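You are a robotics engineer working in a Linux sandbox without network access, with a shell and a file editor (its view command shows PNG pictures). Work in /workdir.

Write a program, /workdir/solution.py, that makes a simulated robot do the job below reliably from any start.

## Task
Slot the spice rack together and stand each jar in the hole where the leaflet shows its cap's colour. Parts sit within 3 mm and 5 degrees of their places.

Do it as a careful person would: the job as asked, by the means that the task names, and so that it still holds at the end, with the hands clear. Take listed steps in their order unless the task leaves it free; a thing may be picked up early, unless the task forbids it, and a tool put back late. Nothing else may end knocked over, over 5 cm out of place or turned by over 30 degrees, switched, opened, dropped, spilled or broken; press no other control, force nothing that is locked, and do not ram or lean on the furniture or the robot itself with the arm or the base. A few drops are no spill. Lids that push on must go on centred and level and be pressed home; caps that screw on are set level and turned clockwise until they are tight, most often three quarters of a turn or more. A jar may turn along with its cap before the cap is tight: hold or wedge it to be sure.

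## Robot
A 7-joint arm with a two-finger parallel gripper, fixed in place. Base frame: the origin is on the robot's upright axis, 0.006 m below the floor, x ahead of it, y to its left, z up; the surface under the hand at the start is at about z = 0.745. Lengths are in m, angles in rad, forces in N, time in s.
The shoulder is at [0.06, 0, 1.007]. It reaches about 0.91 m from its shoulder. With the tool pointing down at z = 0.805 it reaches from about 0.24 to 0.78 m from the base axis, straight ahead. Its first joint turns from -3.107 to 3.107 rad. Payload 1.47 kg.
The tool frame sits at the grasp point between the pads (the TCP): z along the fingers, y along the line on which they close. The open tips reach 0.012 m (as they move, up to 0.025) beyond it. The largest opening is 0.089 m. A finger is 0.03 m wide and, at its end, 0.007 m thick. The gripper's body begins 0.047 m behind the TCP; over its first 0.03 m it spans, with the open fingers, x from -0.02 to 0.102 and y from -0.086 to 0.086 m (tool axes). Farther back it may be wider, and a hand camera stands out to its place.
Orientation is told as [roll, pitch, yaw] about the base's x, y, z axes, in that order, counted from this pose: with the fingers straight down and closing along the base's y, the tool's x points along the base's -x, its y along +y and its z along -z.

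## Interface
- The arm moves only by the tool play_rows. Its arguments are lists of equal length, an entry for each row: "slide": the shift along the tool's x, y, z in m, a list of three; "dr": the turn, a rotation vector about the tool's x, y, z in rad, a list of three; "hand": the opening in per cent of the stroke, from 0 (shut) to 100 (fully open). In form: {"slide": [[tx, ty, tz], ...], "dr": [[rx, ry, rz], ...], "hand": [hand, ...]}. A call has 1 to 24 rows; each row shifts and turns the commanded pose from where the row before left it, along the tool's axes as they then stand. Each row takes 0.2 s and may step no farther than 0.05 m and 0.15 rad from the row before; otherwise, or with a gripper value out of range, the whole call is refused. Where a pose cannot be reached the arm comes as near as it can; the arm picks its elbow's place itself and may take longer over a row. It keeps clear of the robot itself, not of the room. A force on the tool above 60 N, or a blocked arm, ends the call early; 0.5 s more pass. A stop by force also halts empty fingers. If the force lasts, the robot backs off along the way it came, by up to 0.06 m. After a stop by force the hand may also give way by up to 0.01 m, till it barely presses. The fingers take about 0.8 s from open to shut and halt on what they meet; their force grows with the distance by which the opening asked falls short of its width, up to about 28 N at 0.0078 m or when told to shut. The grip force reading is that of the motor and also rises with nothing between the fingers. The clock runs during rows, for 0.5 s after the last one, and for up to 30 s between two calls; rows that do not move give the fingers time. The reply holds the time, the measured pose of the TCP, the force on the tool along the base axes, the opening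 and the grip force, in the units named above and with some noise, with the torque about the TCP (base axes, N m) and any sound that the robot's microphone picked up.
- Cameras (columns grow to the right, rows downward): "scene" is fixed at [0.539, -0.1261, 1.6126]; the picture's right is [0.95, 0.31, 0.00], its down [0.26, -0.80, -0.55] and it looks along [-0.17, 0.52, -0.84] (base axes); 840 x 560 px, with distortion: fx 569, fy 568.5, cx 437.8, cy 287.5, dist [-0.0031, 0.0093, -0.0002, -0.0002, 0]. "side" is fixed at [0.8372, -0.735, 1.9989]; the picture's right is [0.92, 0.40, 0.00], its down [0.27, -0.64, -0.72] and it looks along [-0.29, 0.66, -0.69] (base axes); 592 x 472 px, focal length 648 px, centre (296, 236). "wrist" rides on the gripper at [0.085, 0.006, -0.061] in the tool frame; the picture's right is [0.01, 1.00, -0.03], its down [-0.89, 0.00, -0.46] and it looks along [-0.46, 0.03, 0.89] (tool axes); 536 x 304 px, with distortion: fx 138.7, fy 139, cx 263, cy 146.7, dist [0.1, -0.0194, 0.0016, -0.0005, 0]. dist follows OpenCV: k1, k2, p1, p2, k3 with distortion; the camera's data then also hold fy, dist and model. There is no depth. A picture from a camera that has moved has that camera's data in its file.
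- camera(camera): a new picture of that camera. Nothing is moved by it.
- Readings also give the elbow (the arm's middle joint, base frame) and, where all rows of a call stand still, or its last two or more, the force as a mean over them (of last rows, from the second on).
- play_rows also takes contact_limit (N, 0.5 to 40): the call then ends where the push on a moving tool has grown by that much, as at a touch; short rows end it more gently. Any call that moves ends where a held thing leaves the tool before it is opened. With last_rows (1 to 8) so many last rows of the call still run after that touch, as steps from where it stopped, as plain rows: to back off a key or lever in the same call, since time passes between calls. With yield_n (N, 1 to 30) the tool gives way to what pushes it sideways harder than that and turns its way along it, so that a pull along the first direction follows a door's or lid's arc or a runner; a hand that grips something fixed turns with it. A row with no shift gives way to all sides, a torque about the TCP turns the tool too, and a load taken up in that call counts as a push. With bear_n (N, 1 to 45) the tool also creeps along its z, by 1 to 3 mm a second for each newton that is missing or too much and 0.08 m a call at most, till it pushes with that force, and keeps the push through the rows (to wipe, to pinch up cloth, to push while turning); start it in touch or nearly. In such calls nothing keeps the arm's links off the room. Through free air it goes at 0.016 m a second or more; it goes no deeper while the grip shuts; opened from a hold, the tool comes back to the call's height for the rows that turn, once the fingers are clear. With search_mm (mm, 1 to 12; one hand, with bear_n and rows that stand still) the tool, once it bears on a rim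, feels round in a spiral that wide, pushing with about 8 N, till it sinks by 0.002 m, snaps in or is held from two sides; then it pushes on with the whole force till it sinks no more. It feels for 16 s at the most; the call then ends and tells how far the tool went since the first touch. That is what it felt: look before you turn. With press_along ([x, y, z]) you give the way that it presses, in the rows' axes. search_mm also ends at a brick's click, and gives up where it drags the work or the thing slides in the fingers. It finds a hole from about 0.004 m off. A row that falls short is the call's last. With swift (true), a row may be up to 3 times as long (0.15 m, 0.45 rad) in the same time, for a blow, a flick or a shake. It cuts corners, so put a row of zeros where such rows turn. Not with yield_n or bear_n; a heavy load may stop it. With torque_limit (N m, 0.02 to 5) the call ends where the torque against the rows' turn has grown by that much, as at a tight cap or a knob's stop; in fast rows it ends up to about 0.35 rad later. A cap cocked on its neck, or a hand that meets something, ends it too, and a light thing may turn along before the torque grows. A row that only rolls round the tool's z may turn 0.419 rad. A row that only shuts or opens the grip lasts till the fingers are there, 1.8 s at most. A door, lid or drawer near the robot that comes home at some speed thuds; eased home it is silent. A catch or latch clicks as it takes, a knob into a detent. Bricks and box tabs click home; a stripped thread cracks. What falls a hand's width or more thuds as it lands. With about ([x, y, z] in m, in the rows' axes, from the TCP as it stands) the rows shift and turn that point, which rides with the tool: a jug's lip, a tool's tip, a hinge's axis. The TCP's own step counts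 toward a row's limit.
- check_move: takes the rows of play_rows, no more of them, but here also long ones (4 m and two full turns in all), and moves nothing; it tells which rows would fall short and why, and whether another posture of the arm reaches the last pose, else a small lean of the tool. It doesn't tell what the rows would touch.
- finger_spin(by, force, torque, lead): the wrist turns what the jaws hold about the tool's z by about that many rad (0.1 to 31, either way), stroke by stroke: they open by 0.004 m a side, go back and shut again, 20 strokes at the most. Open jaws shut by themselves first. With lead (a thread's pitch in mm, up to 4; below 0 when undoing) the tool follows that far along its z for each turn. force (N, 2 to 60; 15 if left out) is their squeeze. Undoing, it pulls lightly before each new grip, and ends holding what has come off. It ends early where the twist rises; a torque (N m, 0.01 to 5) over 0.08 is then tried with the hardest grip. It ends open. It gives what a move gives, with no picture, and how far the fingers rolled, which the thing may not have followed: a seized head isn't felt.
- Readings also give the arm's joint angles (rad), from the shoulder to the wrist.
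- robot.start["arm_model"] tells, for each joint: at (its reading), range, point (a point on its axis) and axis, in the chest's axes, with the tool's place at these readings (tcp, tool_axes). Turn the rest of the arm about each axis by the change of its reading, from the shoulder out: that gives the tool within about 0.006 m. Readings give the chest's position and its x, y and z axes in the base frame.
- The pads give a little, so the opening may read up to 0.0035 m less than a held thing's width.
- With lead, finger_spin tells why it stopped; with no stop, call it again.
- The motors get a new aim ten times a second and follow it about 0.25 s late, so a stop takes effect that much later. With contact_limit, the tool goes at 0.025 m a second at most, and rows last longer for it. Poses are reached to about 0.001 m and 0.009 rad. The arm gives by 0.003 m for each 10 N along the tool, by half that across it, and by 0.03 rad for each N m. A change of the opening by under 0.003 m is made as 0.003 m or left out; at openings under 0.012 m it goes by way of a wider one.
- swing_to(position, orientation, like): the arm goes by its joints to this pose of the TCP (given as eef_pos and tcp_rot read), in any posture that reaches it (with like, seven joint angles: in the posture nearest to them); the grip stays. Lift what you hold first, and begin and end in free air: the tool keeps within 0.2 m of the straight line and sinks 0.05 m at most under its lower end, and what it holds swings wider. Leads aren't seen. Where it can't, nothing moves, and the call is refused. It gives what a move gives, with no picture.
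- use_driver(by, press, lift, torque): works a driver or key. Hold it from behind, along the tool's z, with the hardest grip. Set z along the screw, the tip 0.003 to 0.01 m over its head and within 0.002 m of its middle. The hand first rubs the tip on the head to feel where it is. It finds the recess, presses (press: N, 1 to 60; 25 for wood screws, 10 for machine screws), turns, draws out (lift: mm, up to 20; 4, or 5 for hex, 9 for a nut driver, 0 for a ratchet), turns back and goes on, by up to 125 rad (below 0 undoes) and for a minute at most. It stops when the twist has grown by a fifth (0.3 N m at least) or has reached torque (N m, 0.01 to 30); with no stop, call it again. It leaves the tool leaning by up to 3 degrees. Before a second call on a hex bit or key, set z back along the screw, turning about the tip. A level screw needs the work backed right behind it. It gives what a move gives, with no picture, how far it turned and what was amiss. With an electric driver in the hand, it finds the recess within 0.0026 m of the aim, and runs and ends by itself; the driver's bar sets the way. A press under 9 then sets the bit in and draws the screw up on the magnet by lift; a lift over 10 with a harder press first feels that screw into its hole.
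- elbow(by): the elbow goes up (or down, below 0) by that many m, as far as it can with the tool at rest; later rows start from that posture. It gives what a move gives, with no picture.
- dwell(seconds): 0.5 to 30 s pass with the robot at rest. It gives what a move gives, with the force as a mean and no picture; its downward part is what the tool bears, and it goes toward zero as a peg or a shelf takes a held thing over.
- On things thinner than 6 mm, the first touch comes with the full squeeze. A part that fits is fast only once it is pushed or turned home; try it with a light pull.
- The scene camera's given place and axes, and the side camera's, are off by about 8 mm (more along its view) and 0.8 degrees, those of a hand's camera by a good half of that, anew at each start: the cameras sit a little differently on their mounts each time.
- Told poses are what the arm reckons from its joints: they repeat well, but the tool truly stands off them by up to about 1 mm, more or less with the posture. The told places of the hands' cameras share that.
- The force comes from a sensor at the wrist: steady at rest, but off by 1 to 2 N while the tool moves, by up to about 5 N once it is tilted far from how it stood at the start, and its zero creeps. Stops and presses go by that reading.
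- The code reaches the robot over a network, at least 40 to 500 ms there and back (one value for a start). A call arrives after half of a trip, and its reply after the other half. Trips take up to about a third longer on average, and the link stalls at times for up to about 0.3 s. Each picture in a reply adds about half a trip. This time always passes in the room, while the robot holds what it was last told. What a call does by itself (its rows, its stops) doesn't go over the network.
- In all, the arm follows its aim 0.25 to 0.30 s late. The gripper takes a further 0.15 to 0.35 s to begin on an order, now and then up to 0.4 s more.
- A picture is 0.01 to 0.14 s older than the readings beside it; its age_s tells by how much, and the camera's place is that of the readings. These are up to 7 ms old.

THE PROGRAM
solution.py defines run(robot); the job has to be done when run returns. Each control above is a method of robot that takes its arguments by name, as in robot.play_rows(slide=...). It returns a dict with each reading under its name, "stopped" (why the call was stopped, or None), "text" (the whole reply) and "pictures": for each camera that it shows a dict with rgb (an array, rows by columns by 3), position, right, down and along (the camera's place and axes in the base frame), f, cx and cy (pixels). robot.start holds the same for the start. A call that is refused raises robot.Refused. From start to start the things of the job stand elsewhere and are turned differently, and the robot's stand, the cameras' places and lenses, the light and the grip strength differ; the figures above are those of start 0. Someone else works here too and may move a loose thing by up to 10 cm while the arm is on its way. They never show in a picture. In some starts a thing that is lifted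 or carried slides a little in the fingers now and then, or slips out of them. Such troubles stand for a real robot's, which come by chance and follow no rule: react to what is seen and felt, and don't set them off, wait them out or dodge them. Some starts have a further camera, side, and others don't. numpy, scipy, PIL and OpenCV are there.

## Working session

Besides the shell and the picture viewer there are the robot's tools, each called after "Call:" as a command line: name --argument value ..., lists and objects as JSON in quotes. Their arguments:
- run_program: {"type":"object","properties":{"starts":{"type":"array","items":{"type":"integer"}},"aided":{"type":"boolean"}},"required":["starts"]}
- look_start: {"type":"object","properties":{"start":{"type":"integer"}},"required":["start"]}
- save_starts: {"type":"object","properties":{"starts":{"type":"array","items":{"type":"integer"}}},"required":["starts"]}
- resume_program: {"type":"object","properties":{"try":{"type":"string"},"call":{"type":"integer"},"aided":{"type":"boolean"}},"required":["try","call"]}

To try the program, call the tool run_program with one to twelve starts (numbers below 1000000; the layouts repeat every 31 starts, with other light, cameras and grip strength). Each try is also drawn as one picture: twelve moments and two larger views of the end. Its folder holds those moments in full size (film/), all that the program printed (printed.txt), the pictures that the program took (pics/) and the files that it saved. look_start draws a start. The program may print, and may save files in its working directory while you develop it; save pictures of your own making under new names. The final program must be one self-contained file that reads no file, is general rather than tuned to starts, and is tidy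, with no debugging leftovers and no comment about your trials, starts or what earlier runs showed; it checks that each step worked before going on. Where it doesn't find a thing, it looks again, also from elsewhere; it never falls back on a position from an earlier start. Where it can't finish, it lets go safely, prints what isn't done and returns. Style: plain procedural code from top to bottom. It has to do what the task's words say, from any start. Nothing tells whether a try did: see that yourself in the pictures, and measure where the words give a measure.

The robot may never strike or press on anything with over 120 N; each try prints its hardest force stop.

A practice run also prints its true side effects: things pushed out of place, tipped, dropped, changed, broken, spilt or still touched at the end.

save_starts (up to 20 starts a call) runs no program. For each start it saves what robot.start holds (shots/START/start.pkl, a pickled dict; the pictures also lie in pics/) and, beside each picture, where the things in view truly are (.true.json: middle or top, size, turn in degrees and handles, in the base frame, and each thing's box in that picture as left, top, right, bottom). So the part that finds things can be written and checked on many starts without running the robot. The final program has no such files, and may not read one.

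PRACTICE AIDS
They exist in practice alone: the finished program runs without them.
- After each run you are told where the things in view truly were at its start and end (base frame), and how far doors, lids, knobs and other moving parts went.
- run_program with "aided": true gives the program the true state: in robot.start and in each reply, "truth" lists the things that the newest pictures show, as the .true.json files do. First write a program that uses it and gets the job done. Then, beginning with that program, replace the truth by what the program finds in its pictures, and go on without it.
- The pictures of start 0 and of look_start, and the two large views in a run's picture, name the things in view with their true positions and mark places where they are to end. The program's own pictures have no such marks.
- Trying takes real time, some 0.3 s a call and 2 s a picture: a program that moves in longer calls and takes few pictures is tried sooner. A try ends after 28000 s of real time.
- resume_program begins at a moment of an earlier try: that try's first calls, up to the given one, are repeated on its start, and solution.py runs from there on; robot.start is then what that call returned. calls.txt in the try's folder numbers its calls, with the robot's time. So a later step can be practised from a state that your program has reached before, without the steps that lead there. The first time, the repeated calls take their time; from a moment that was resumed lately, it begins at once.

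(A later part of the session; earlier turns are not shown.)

View /workdir/v/a.png

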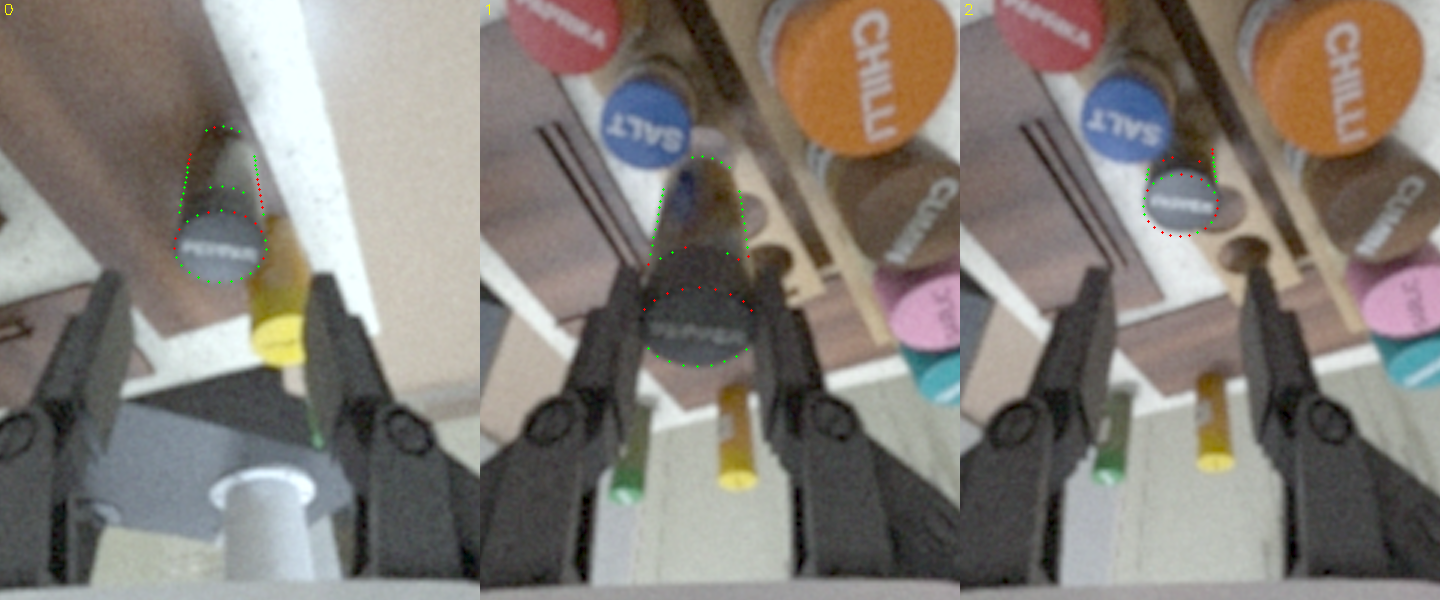

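```bash
cd /workdir; wc src/*.py; cat src/a_shapes.py src/b_vision.py
```

```text
  277  1547 11035 src/a_shapes.py
  296  2036 15477 src/b_vision.py
  259  1855 14009 src/c_search.py
  352  2197 16808 src/d_motion.py
  447  2863 22048 src/e_task.py
 1631 10498 79377 total
import contextlib

import cv2
import numpy as np
from scipy import ndimage
from scipy.optimize import linear_sum_assignment
from scipy.spatial.transform import Rotation

MM = 0.001
DEG = np.pi / 180
UP = np.array([0.0, 0.0, 1.0])


# ---------------------------------------------------------------- frames

def turn(vector):
    """Rotation matrix of a rotation vector."""
    return cv2.Rodrigues(np.asarray(vector, float))[0]


def rotvec(matrix):
    return Rotation.from_matrix(matrix[:3, :3]).as_rotvec()


def frame(place=(0, 0, 0), axes=np.eye(3)):
    pose = np.eye(4)
    pose[:3, :3] = axes
    pose[:3, 3] = place
    return pose


def inverse(pose):
    return frame(-pose[:3, :3].T @ pose[:3, 3], pose[:3, :3].T)


def outward(pose, points):
    """Points given in a frame, told in its parent frame."""
    return np.asarray(points) @ pose[:3, :3].T + pose[:3, 3]


def inward(pose, points):
    """Points given in the parent frame, told in the frame."""
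    return (np.asarray(points) - pose[:3, 3]) @ pose[:3, :3]


def shifted(pose, by):
    return frame(pose[:3, 3] + by, pose[:3, :3])


def turned(pose, vector, about):
    """The pose after a turn about a point; both are given in its parent frame."""
    rotation = turn(vector)
    return frame(about + rotation @ (pose[:3, 3] - about), rotation @ pose[:3, :3])


def unit(vectors):
    return vectors / (np.linalg.norm(vectors, axis=-1, keepdims=True) + 1e-12)


def cross(a, b):
    return np.array([a[1] * b[2] - a[2] * b[1], a[2] * b[0] - a[0] * b[2], a[0] * b[1] - a[1] * b[0]])


def wrap(angle):
    return (angle + np.pi) % (2 * np.pi) - np.pi


def bearing(vector):
    return np.arctan2(vector[1], vector[0])


def apart(pose, other):
    return np.linalg.norm(pose[:3, 3] - other[:3, 3])


# ---------------------------------------------------------------- shapes
# Every thing is a flat outline (its x and y) with a thickness (its z). Measures are
# nominal millimetres; the true size of the kit is measured as one common scale.

FLAT = np.eye(3)
ON_EDGE = turn([np.pi / 2, 0, 0])
FACE_DOWN = turn([np.pi, 0, 0])
HALF_TURN = frame(axes=turn(np.pi * UP))

BOARD = 6.0
FOOT_HEIGHT = 18.0
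SLOT_DEPTH = 11.7
SIDE_X = 121.85
RISER_Y = 16.5
RISER_HEIGHT = 61.4
ROW_Y = 35.7
HOLE_PITCH = 45.0
FRONT_SHOULDER = 39.8
SHELF_SHOULDER = 61.5
BACK_SHOULDER = 91.8
SIDE_HEIGHT = 106.8
TAB = 15.0
JAR_RADIUS = 18.7
JAR_HEIGHT = 85.2
CAP_RADIUS = 18.2
CAP_HEIGHT = 18.3
TRAY = 8.0
BATTEN = 8.0
HOLES = [(i * HOLE_PITCH, y) for y in (ROW_Y, -ROW_Y) for i in range(-2, 3)]

# The leaflet leans back on a stand. Its plan shows the rack from above, with a dot for each cap.
LEANING = turn([60 * DEG, 0, 0])
PLAN_HEIGHT = 45.0
PLAN_SCALE = 0.49
PLAN_TO_MIDDLE = np.array([-100.0, 105.0, 0.0])
DOTS = np.array(HOLES) * PLAN_SCALE


def oblong(x, y, length, width):
    return np.array([[-1, -1], [1, -1], [1, 1], [-1, 1]]) * [length / 2, width / 2] + [x, y]


def circle(x, y, radius):
    angles = np.arange(32) * np.pi / 16
    return np.c_[x + radius * np.cos(angles), y + radius * np.sin(angles)]


def side_outline():
    marks = [60, ROW_Y + 20, ROW_Y + 10, ROW_Y - 10, ROW_Y - 20, 9, 10 - ROW_Y, -10 - ROW_Y, -60]
    heights = [SHELF_SHOULDER, BACK_SHOULDER, SIDE_HEIGHT, BACK_SHOULDER, SHELF_SHOULDER,
               FRONT_SHOULDER, FRONT_SHOULDER + TAB, FRONT_SHOULDER]
    corners = [(-60, 0), (60, 0)] + [(x, height) for i, height in enumerate(heights) for x in marks[i:i + 2]]
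    return np.array(corners, float) - [0, SIDE_HEIGHT / 2]


def make_shape(outline, holes, thickness):
    """Points along the rims with their outward normals, and a map of the distance to the outline."""
    rim, normals = [], []
    for loop in [outline] + [hole[::-1] for hole in holes]:
        for a, b in zip(loop, np.roll(loop, -1, 0)):
            count = max(1, int(np.linalg.norm(b - a) / 4))
            rim += [a + (b - a) * (i + 0.5) / count for i in range(count)]
            normals += [unit(np.array([b[1] - a[1], a[0] - b[0]]))] * count
    half = np.r_[np.abs(outline).max(0), thickness / 2]
    corner = half[:2] + 30
    solid = np.zeros((int(corner[1] * 8), int(corner[0] * 8)), np.uint8)
    for loop, value in [(outline, 1)] + [(hole, 0) for hole in holes]:
        cv2.fillPoly(solid, [np.round((loop + corner) * 4).astype(np.int32)], value)
    field = (ndimage.distance_transform_edt(1 - solid) - ndimage.distance_transform_edt(solid)) / 4
    inner = np.argwhere(field[::24, ::24] < -2)[:, ::-1] * 6.0 - corner
    return dict(rim=np.array(rim), normals=np.array(normals), half=half, corner=corner,
                field=field.astype(np.float32), inner=inner)


SHAPES = {
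    "foot": make_shape(oblong(0, 0, 270, 140), [oblong(-SIDE_X, 0, 7, 121), oblong(SIDE_X, 0, 7, 121),
                                                oblong(0, RISER_Y, 221, 7)], FOOT_HEIGHT),
    "side": make_shape(side_outline(), [], BOARD),
    "riser": make_shape(oblong(0, 0, 220, RISER_HEIGHT), [], BOARD),
    "shelf": make_shape(oblong(0, 0, 270, 54), [oblong(-SIDE_X, 0, 7, 41), oblong(SIDE_X, 0, 7, 41)], BOARD),
    "holder": make_shape(oblong(0, 0, 270, 54), [oblong(-SIDE_X, 0, 7, 21), oblong(SIDE_X, 0, 7, 21)]
                         + [circle(i * HOLE_PITCH, 0, 20) for i in range(-2, 3)], BOARD),
    "jar": make_shape(circle(0, 0, JAR_RADIUS), [], JAR_HEIGHT),
    "plan": make_shape(oblong(0, 0, 270, 140) * PLAN_SCALE, [circle(*dot, 18 * PLAN_SCALE) for dot in DOTS], 0.1),
    "leaflet": make_shape(oblong(0, 0, 460, 330), [], 4),
}


def shape_distance(shape, points):
    """Signed distance of points from a shape, both in the shape's own millimetres."""
    cells = (points[..., :2] + shape["corner"]) * 4
    near = np.clip(cells, 0, np.array(shape["field"].shape[::-1]) - 1)
    index = (near + 0.5).astype(int)
    across = shape["field"][index[..., 1], index[..., 0]] + np.linalg.norm(cells - near, axis=-1) / 4
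    along = np.abs(points[..., 2]) - shape["half"][2]
    return np.hypot(np.maximum(across, 0), np.maximum(along, 0)) + np.minimum(np.maximum(across, along), 0)


def distance_to(w, thing, points):
    """Signed distance in metres of points in the base frame from a thing."""
    return shape_distance(SHAPES[thing["kind"]], inward(thing["pose"], points) / w["mm"]) * w["mm"]


def surface_points(w, kind):
    """Points all over a thing's skin, in metres in its own frame."""
    shape = SHAPES[kind]
    half = shape["half"][2]
    layers = [(shape["rim"], z) for z in np.linspace(-half, half, 2 + int(half / 6))]
    layers += [(shape["inner"][::3], z) for z in (-half, half)]
    return np.vstack([np.c_[points, np.full(len(points), z)] for points, z in layers]) * w["mm"]


# ---------------------------------------------------------------- the robot's body

SHOULDER = np.array([0.06, 0.0, 1.007])
UPPER_ARM = 0.2977
FOREARM = 0.3512
FOREARM_CRANK = 12.75 * DEG
WRIST_OFFSET = 0.076
HAND_LENGTH = 0.247
FULL_STRETCH = UPPER_ARM + FOREARM - 0.006
WIDEST = 0.089
CAMERA_IN_TOOL = np.array([0.089, 0.0, -0.063])


def tool_pose(reading):
    axes = Rotation.from_euler("xyz", reading["tcp_rot"]).as_matrix() @ np.diag([-1.0, 1.0, -1.0])
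    return frame(reading["eef_pos"], axes)


def tip_reach(opening):
    """How far the fingertips stand beyond the TCP at an opening."""
    return np.sqrt(0.055 ** 2 - (opening / 2 - 0.009) ** 2) - 0.030


def hand_boxes(opening):
    """The gripper with its linkage and camera as boxes: (pose in the tool frame, half sizes)."""
    pivot = np.array([35.0, -91.0])
    joint = np.array([opening / MM / 2 + 26, tip_reach(opening) / MM - 61])
    along = unit(joint - pivot)
    elbow = pivot + 48 * along + 18 * np.array([along[1], -along[0]])
    links = [(joint + [-22.5, 61], joint + [-22.5, 21], 15.5, 3.5),
             (joint + [-16, 53], joint + [-16, 19], 8, 3),
             (joint + [-17, 17], joint + [14, -14], 8, 6),
             (joint + [-15, 15] + 5 * along, [20, -76], 14, 6),
             (elbow, pivot, 6.5, 6.5)]
    boxes = [([0, 0, -65], [0, 0, 0], [22, 48, 18]),
             ([0, 0, -120], [0, 0, 0], [35, 49, 37]),
             ([-46, 0, -100], [0, 0, 0], [12, 17, 21]),
             ([96, 0, -73], [0, -0.53, 0], [15, 17, 16]),
             ([60, 0, -105], [0, 1.0, 0], [6, 9, 34])]
    for a, b, width, thickness in links:
        for way in (-1, 1):
            start, end = np.r_[0, way * a[0], a[1]], np.r_[0, way * b[0], b[1]]
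            lean = np.arctan2(start[1] - end[1], end[2] - start[2])
            boxes.append(((start + end) / 2, [lean, 0, 0], [width, thickness, np.linalg.norm(end - start) / 2]))
    return [(frame(np.array(middle) * MM, turn(lean)), np.array(half) * MM) for middle, lean, half in boxes]


def hand_points(opening, spacing=0.007):
    """Points all over the gripper's skin, in the tool frame."""
    clouds = []
    for pose, half in hand_boxes(opening):
        step = spacing * (2 if pose[2, 3] < -0.09 else 1)
        lines = [np.linspace(-1, 1, 2 + int(2 * h / step)) for h in half]
        grid = np.stack(np.meshgrid(*lines), -1).reshape(-1, 3)
        clouds.append(outward(pose, grid[np.abs(grid).max(1) == 1] * half))
    return np.vstack(clouds)


def forearm(tool, elbow, wrist):
    """From a guess of the wrist's place: a better one, the forearm's own axis, and the elbow's axis."""
    hinge = unit(cross(wrist - elbow, SHOULDER - elbow))
    along = turn(FOREARM_CRANK * hinge) @ unit(wrist - elbow)
    return outward(tool, -HAND_LENGTH * UP - WRIST_OFFSET * unit(along @ tool[:3, :3] * [1, 1, 0])), along, hinge


def posture(tool):
    """How the arm stands for a tool pose with its elbow raised.

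    Gives the elbow's place, the distance from shoulder to wrist, how far the wrist is bent
    down from the forearm's axis (as a sine), and the angle of the last joint.
    """
    wrist = outward(tool, -HAND_LENGTH * UP)
    for _ in range(4):
        stretch, way = np.linalg.norm(wrist - SHOULDER), unit(wrist - SHOULDER)
        ahead = np.clip((stretch ** 2 + UPPER_ARM ** 2 - FOREARM ** 2) / (2 * stretch * UPPER_ARM), -0.999, 0.999)
        elbow = SHOULDER + UPPER_ARM * (ahead * way + np.sqrt(1 - ahead ** 2) * unit(UP - way[2] * way))
        wrist, along, hinge = forearm(tool, elbow, wrist)
    return elbow, stretch, cross(hinge, along) @ tool[:3, 2], bearing(along @ tool[:3, :3])


def arm_balls(tool, elbow):
    """Centres and radii of balls that cover the arm from its base to its flange."""
    top, flange = outward(tool, [-HAND_LENGTH * UP, -0.18 * UP])
    wrist, along, _ = forearm(tool, elbow, top)
    chain = [SHOULDER - 0.25 * UP, SHOULDER, elbow, wrist, top, flange]
    centres = np.vstack([np.linspace(a, b, 2 + int(np.linalg.norm(b - a) / 0.04)) for a, b in zip(chain, chain[1:])])
    radii = np.minimum(0.045 + 0.14 * np.linalg.norm(centres - flange, axis=1), 0.1)
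    aside = unit(cross(tool[:3, 2], along))
    bulge = [wrist - back * along + out * aside for back, out in [(0, 0.06), (0.05, 0.06), (0.1, 0.05)]]
    return np.vstack([centres, bulge]), np.r_[radii, [0.05] * len(bulge)]


# ---------------------------------------------------------------- pictures

def make_shot(w, name, picture):
    """A picture, balanced on the table's colour, with its camera's data and the robot's state."""
    left, _, right = np.linalg.svd(np.c_[picture["right"], picture["down"], picture["along"]])
    tool = tool_pose(w["now"])
    shot = dict(name=name, told=frame(picture["position"], left @ right), drift=np.eye(4),
                focal=np.array([picture["f"], picture.get("fy", picture["f"])]),
                centre=np.array([picture["cx"], picture["cy"]]),
                dist=np.array(picture.get("dist", np.zeros(5)), float),
                image=np.asarray(picture["rgb"], np.float32) + 1,
                hand=[(tool @ pose, half) for pose, half in hand_boxes(w["now"]["gripper_width"])],
                arm=arm_balls(tool, np.array(w["now"]["elbow"])), load=None)
    if name == "wrist":
        del shot["hand"][3:5]
    if w["held"] is not None:
        shot["load"] = dict(kind=w["held"]["kind"], pose=tool @ w["grip"])
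    spread = np.linspace(-0.3, 0.3, 41)
    colours = colours_at(w, shot, w["middle"] + np.array([[x, y, 0] for x in spread for y in spread]))
    if len(colours) < 100:
        colours = shot["image"][::8, ::8].reshape(-1, 3)
    pale = colours[colours.min(1) >= np.percentile(colours.min(1), 65)]
    shot["image"] /= np.median(pale, axis=0)
    return shot


def camera_pose(w, shot):
    return shot["told"] @ w["mount"][shot["name"]] @ shot["drift"]


def project(w, shot, points):
    """Pixels of points in the base frame; points that the lens cannot show land far outside."""
    local = inward(camera_pose(w, shot), points)
    depth = np.maximum(local[..., 2], 1e-4)
    x, y = local[..., 0] / depth, local[..., 1] / depth
    k1, k2, p1, p2, k3 = shot["dist"]
    r2 = x * x + y * y
    gain = 1 + r2 * (k1 + r2 * (k2 + r2 * k3))
    pixels = np.stack([x * gain + 2 * p1 * x * y + p2 * (r2 + 2 * x * x),
                       y * gain + 2 * p2 * x * y + p1 * (r2 + 2 * y * y)], -1) * shot["focal"] + shot["centre"]
    pixels[(depth < 0.01) | (r2 > 6) | (1 + r2 * (3 * k1 + r2 * (5 * k2 + r2 * 7 * k3)) < 0.4)] = -1000
    return pixels


def sight_lines(w, shot, pixels):
    """Unit directions in the base frame along which the pixels look."""
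    flat = ((np.asarray(pixels, float) - shot["centre"]) / shot["focal"])[:, None]
    flat = cv2.undistortPointsIter(flat, np.eye(3), shot["dist"], None, None, (3, 30, 1e-9))[:, 0]
    return unit(np.c_[flat, np.ones(len(flat))] @ camera_pose(w, shot)[:3, :3].T)


def in_picture(shot, pixels, margin=3):
    return np.all((pixels > margin) & (pixels < np.array(shot["image"].shape[1::-1]) - 1 - margin), -1)


def sample(image, pixels):
    """The image's values at a grid of pixels."""
    return cv2.remap(image, pixels.astype(np.float32), None, cv2.INTER_LINEAR, borderMode=cv2.BORDER_REPLICATE)


def colours_at(w, shot, points):
    """Colours of those of the points that lie in the picture."""
    pixels = project(w, shot, points)
    cells = np.round(pixels[in_picture(shot, pixels)]).astype(int)
    return shot["image"][cells[:, 1], cells[:, 0]]


def box_crossing(starts, eye, half):
    """Between which shares of their way to the eye lines from the starts are inside a box."""
    way = eye - starts
    way[np.abs(way) < 1e-9] = 1e-9
    a, b = (-half - starts) / way, (half - starts) / way
    return np.maximum(np.minimum(a, b).max(-1), 0), np.minimum(np.maximum(a, b).min(-1), 1)


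def behind_thing(w, thing, points, eye, margin):
    """Which points a thing, grown by a margin in millimetres, hides from the eye."""
    shape = SHAPES[thing["kind"]]
    starts, eye = inward(thing["pose"], points) / w["mm"], inward(thing["pose"], eye) / w["mm"]
    enter, leave = box_crossing(starts, eye, shape["half"] + margin)
    hidden = enter < leave
    if hidden.any():
        shares = np.linspace(enter[hidden], leave[hidden], 10)[1:-1, :, None]
        path = starts[hidden] + shares * (eye - starts[hidden])
        hidden[hidden.copy()] = (shape_distance(shape, path) < margin).any(0)
    return hidden


def behind_robot(w, shot, points):
    """Which points the hand or the arm hides in a picture."""
    eye = camera_pose(w, shot)[:3, 3]
    hidden = np.zeros(len(points), bool)
    for pose, half in shot["hand"]:
        enter, leave = box_crossing(inward(pose, points), inward(pose, eye), half + 0.002)
        hidden |= enter < leave
    if shot["name"] != "wrist":
        centres, radii = shot["arm"]
        passing = np.sum((centres - eye) ** 2, 1) - (unit(points - eye) @ (centres - eye).T) ** 2
        hidden |= (passing < radii ** 2).any(1)
    return hidden


def in_sight(w, shot, thing, points):
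    """Which of a thing's surface points a picture shows."""
    eye = camera_pose(w, shot)[:3, 3]
    seen = in_picture(shot, project(w, shot, points))
    points = points[seen]
    if len(points):
        hidden = behind_robot(w, shot, points) | behind_thing(w, thing, points, eye, -0.5)
        others = [t for t in w["things"] if t is not thing and t is not w["held"] and t["pose"] is not None]
        if shot["load"] is not None and thing is not w["held"]:
            others.append(shot["load"])
        for other in others:
            hidden |= behind_thing(w, other, points, eye, 1.0)
        seen[seen.copy()] = ~hidden
    return seen


# ---------------------------------------------------------------- fitting shapes to edges

TO_EDGE_CHANNELS = np.array([[0.27, 0.27, 0.27], [0.9, 0.0, -0.9], [-0.7, 1.4, -0.7]], np.float32)
WOOD_TINT = {"foot": [1, 0, -1], "shelf": [1, 0, -1], "side": [0.3, 0.7, -1], "riser": [0.3, 0.7, -1],
             "holder": [0.3, 0.7, -1], "jar": [0, 0, 0], "plan": [0, 0, 0]}


def board_edges(shape, eye, pixel):
    """A board's edges as an eye sees them: points, tangents, outward ways, and whether the wood ends there."""
    rim, half = shape["rim"], shape["half"][2]
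    normals = np.c_[shape["normals"], np.zeros(len(rim))]
    tangents = np.cross(UP, normals)
    facing = np.copysign(1, eye[2])
    near, far = np.c_[rim, np.full(len(rim), facing * half)], np.c_[rim, np.full(len(rim), -facing * half)]
    sight = eye - near
    wall_shown = np.sum(normals * sight, 1) > 0
    wall_pixels = 2 * half * np.abs(unit(np.cross(sight, tangents))[:, 2]) / np.linalg.norm(sight, axis=1) / pixel
    far_hidden = shape_distance(shape, (far + (eye - far) * 2 * half / (abs(eye[2]) + half)) * [1, 1, 0]) < 0
    face_shown = abs(eye[2]) > half
    plain = ~wall_shown & face_shown
    thin = wall_shown & (wall_pixels < 1.3) & ~far_hidden
    broad = wall_shown & ~thin
    sideways = np.tile(facing * UP, (len(rim), 1))
    groups = [(near, normals, plain, 1), ((near + far) / 2, normals, thin, 1),
              (far, -sideways, broad, 1), (near, sideways, broad, 0 if face_shown else 1)]
    return [np.concatenate(column) for column in zip(*[
        (points[use], tangents[use], ways[use], np.full(use.sum(), ends)) for points, ways, use, ends in groups])]


def jar_edges(eye):
    """A jar's edges as an eye sees them, in the same form as a board's."""
    angles = bearing(eye) + np.arange(24) * np.pi / 12
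    radial = np.c_[np.cos(angles), np.sin(angles), np.zeros(24)]
    front = radial @ eye > JAR_RADIUS + 0.3 * np.linalg.norm(eye)
    back = radial @ eye < JAR_RADIUS
    top = JAR_HEIGHT / 2
    rings = [(top, CAP_RADIUS, ~back | (eye[2] > top)), (top - CAP_HEIGHT, CAP_RADIUS, front),
             (-top, JAR_RADIUS, back if eye[2] < -top else front)]
    parts = [(radial[use] * radius + z * UP, np.cross(UP, radial[use]), radial[use]) for z, radius, use in rings]
    if front.any():
        heights = np.linspace(-top + 6, top - 4, 15)
        radii = np.where(heights > top - CAP_HEIGHT, CAP_RADIUS, JAR_RADIUS)
        for way in (-1, 1):
            angle = bearing(eye) + way * np.arccos(JAR_RADIUS / np.hypot(eye[0], eye[1]))
            flank = np.tile([np.cos(angle), np.sin(angle), 0], (15, 1))
            parts.append((flank * radii[:, None] + heights[:, None] * UP, np.tile(UP, (15, 1)), flank))
    points, tangents, ways = [np.vstack(column) for column in zip(*parts)]
    return points, tangents, ways, np.zeros(len(points))


def visible_edges(w, shot, thing):
    """The edges of a thing that a picture should show, in the thing's own millimetres."""
    eye = inward(thing["pose"], camera_pose(w, shot)[:3, 3]) / w["mm"]
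    if thing["kind"] == "jar":
        edges = jar_edges(eye)
    else:
        edges = board_edges(SHAPES[thing["kind"]], eye, 1 / shot["focal"][0])
    points = outward(thing["pose"], edges[0] * w["mm"])
    seen = in_sight(w, shot, thing, points) & (np.abs(np.sum(unit(eye - edges[0]) * edges[1], 1)) < 0.97)
    if thing["kind"] in ("side", "riser") and abs(thing["pose"][2, 2]) < 0.5:
        seen &= points[:, 2] > w["table"] + (FOOT_HEIGHT + 3) * w["mm"]  # rails and shade hide the lower edge
    return [column[seen] for column in edges]


def measure_edges(w, shot, thing, edges, reach):
    """Look across each expected edge for the real one.

    Gives the points, how many pixels each moves per metre, the misses in pixels and the edges' strengths.
    """
    points = outward(thing["pose"], edges[0] * w["mm"])
    axes = thing["pose"][:3, :3]
    pixels = project(w, shot, points + np.vstack([np.zeros(3), np.eye(3) * 1e-5])[:, None])
    slopes = (pixels[1:] - pixels[0]) / 1e-5
    along = unit(np.einsum("knj,nk->nj", slopes, edges[1] @ axes.T))
    across = along[:, ::-1] * [1, -1]
    rates = np.einsum("knj,nj->nk", slopes, across)
    outwards = np.sign(np.sum(rates * (edges[2] @ axes.T), 1)) * edges[3]
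    spans = np.clip(reach * np.linalg.norm(rates, axis=1), 1.5, 14)[:, None]
    steps = np.arange(-np.ceil(spans.max()) - 3, np.ceil(spans.max()) + 3.1, 0.5)
    line = pixels[0][:, None] + steps[:, None] * across[:, None]
    profile = sum(sample(shot["image"], line + side * along[:, None]) for side in (-1.2, 0, 1.2)) / 3
    change = 2 * ndimage.gaussian_filter1d(profile, 1.3, axis=1, order=1)
    strength = np.linalg.norm(change @ TO_EDGE_CHANNELS.T, axis=2)
    peak = (strength >= np.roll(strength, 1, 1)) & (strength > np.roll(strength, -1, 1)) & (np.abs(steps) <= spans)
    wrong_way = (change @ WOOD_TINT[thing["kind"]]) * outwards[:, None] > 0
    merit = peak * strength * np.where(wrong_way, 0.15, 1)
    best = np.clip(np.argmax(np.sqrt(merit) * np.exp(-0.5 * (steps / spans) ** 2), 1), 1, len(steps) - 2)
    rows = np.arange(len(best))
    a, b, c = strength[rows, best - 1], strength[rows, best], strength[rows, best + 1]
    misses = steps[best] + np.clip(0.25 * (c - a) / np.maximum(2 * b - a - c, 1e-9), -0.5, 0.5)
    return points, rates, misses, np.clip(merit[rows, best] / 0.04 - 0.25, 0, 1)


def leeway(shift, swing, axes=np.eye(3)):
    """Stiffness of a pose against shifts (mm) along and swings (degrees) about given axes."""
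    both = np.kron(np.eye(2), axes)
    return both @ np.diag(np.r_[np.array(shift) * MM, np.array(swing) * DEG] ** -2.0) @ both.T


RESTING = leeway([10, 10, 2], [0.02, 0.02, 8])
LEVEL = leeway([10, 10, 0.1], [0.02, 0.02, 8])
TUMBLED = leeway([10, 10, 10], [8, 8, 8])
MOUNT_LEEWAY = {"scene": leeway([8, 8, 14], [0.8] * 3), "wrist": leeway([4, 4, 8], [0.5] * 3)}
DRIFT_LEEWAY = {"scene": leeway([0.4] * 3, [0.01] * 3), "wrist": leeway([0.25] * 3, [0.04] * 3)}
EDGE_NOISE = 0.7
CAMERAS = ("wrist", "scene")


def fit(w, shots, groups, reaches=(5, 3, 1.5, 1), cameras=(), scale=False):
    """Move rigid groups of things, given as (things, leeway), until their edges meet those in the pictures.

    The named cameras' mounts and the kit's scale are fitted along if asked. Each thing is given its
    "support" (the share of its expected edges that were found) and "shown" (how many were expected).
    """
    stiffness = [stiff for _, stiff in groups] + [DRIFT_LEEWAY[shot["name"]] for shot in shots]
    stiffness += [MOUNT_LEEWAY[name] for name in cameras]
    size = 6 * len(stiffness) + 1
    prior = np.zeros((size, size))
    for i, stiff in enumerate(stiffness):
        prior[6 * i:6 * i + 6, 6 * i:6 * i + 6] = stiff
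    prior[-1, -1] = 1e3 if scale else 1e14
    begun = [np.eye(4)] * len(groups) + [shot["drift"] for shot in shots] + [w["mount"][name] for name in cameras]
    total = np.r_[np.ravel([(pose[:3, 3], rotvec(pose)) for pose in begun]), 0]
    for reach in reaches:
        blocks = edge_equations(w, shots, groups, cameras, reach * MM)
        step = np.zeros(size)
        for width in (1.0, 0.6, 0.4, 0.3):
            matrix, pull = prior.copy(), -prior @ total
            for _, columns, slopes, misses, strengths, spans in blocks:
                weights = strengths / (1 + ((misses - slopes @ step[columns]) / (width * spans)) ** 2) ** 2
                weighted = slopes.T * weights / EDGE_NOISE ** 2
                matrix[np.ix_(columns, columns)] += weighted @ slopes
                pull[columns] += weighted @ misses
            step = np.linalg.solve(matrix, pull)
        total += step
        moves = list(step[:-1].reshape(-1, 6))
        for things, _ in groups:
            move, pivot = moves.pop(0), things[0]["pose"][:3, 3]
            for thing in things:
                thing["pose"] = shifted(turned(thing["pose"], move[3:], pivot), move[:3])
        for holder, key in [(shot, "drift") for shot in shots] + [(w["mount"], name) for name in cameras]:
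            move = moves.pop(0)
            holder[key] = holder[key] @ frame(move[:3], turn(move[3:]))
        w["mm"] *= 1 + step[-1] * scale
    for thing in [thing for things, _ in groups for thing in things]:
        found = [strengths * (np.abs(misses - slopes @ step[columns]) < 0.45 * spans)
                 for owner, columns, slopes, misses, strengths, spans in blocks if owner is thing]
        thing["shown"] = sum(len(part) for part in found)
        thing["support"] = sum(part.sum() for part in found) / (thing["shown"] + 4)
    for shot in shots:
        shot["drift"] = np.eye(4)


def edge_equations(w, shots, groups, cameras, reach):
    """For each thing in each picture: how its edges' misses depend on the unknowns of a fit."""
    blocks = []
    scale_column = 6 * (len(groups) + len(shots) + len(cameras))
    for s, shot in enumerate(shots):
        camera = camera_pose(w, shot)
        camera_slots = [len(groups) + s]
        if shot["name"] in cameras:
            camera_slots.append(len(groups) + len(shots) + cameras.index(shot["name"]))
        for g, (things, _) in enumerate(groups):
            columns = np.r_[np.ravel([6 * slot + np.arange(6) for slot in [g] + camera_slots]), scale_column]
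            for thing in things:
                edges = visible_edges(w, shot, thing)
                if len(edges[0]) < 3:
                    continue
                points, rates, misses, strengths = measure_edges(w, shot, thing, edges, reach)
                by_thing = np.c_[rates, np.cross(points - things[0]["pose"][:3, 3], rates)]
                by_camera = -np.c_[rates @ camera[:3, :3], np.cross(points - camera[:3, 3], rates) @ camera[:3, :3]]
                by_scale = np.sum(rates * (points - thing["pose"][:3, 3]), 1)
                slopes = np.column_stack([by_thing] + [by_camera] * len(camera_slots) + [by_scale])
                spans = np.clip(reach * np.linalg.norm(rates, axis=1), 2.2, 14)
                blocks.append((thing, columns, slopes, misses, strengths, spans))
    return blocks
```

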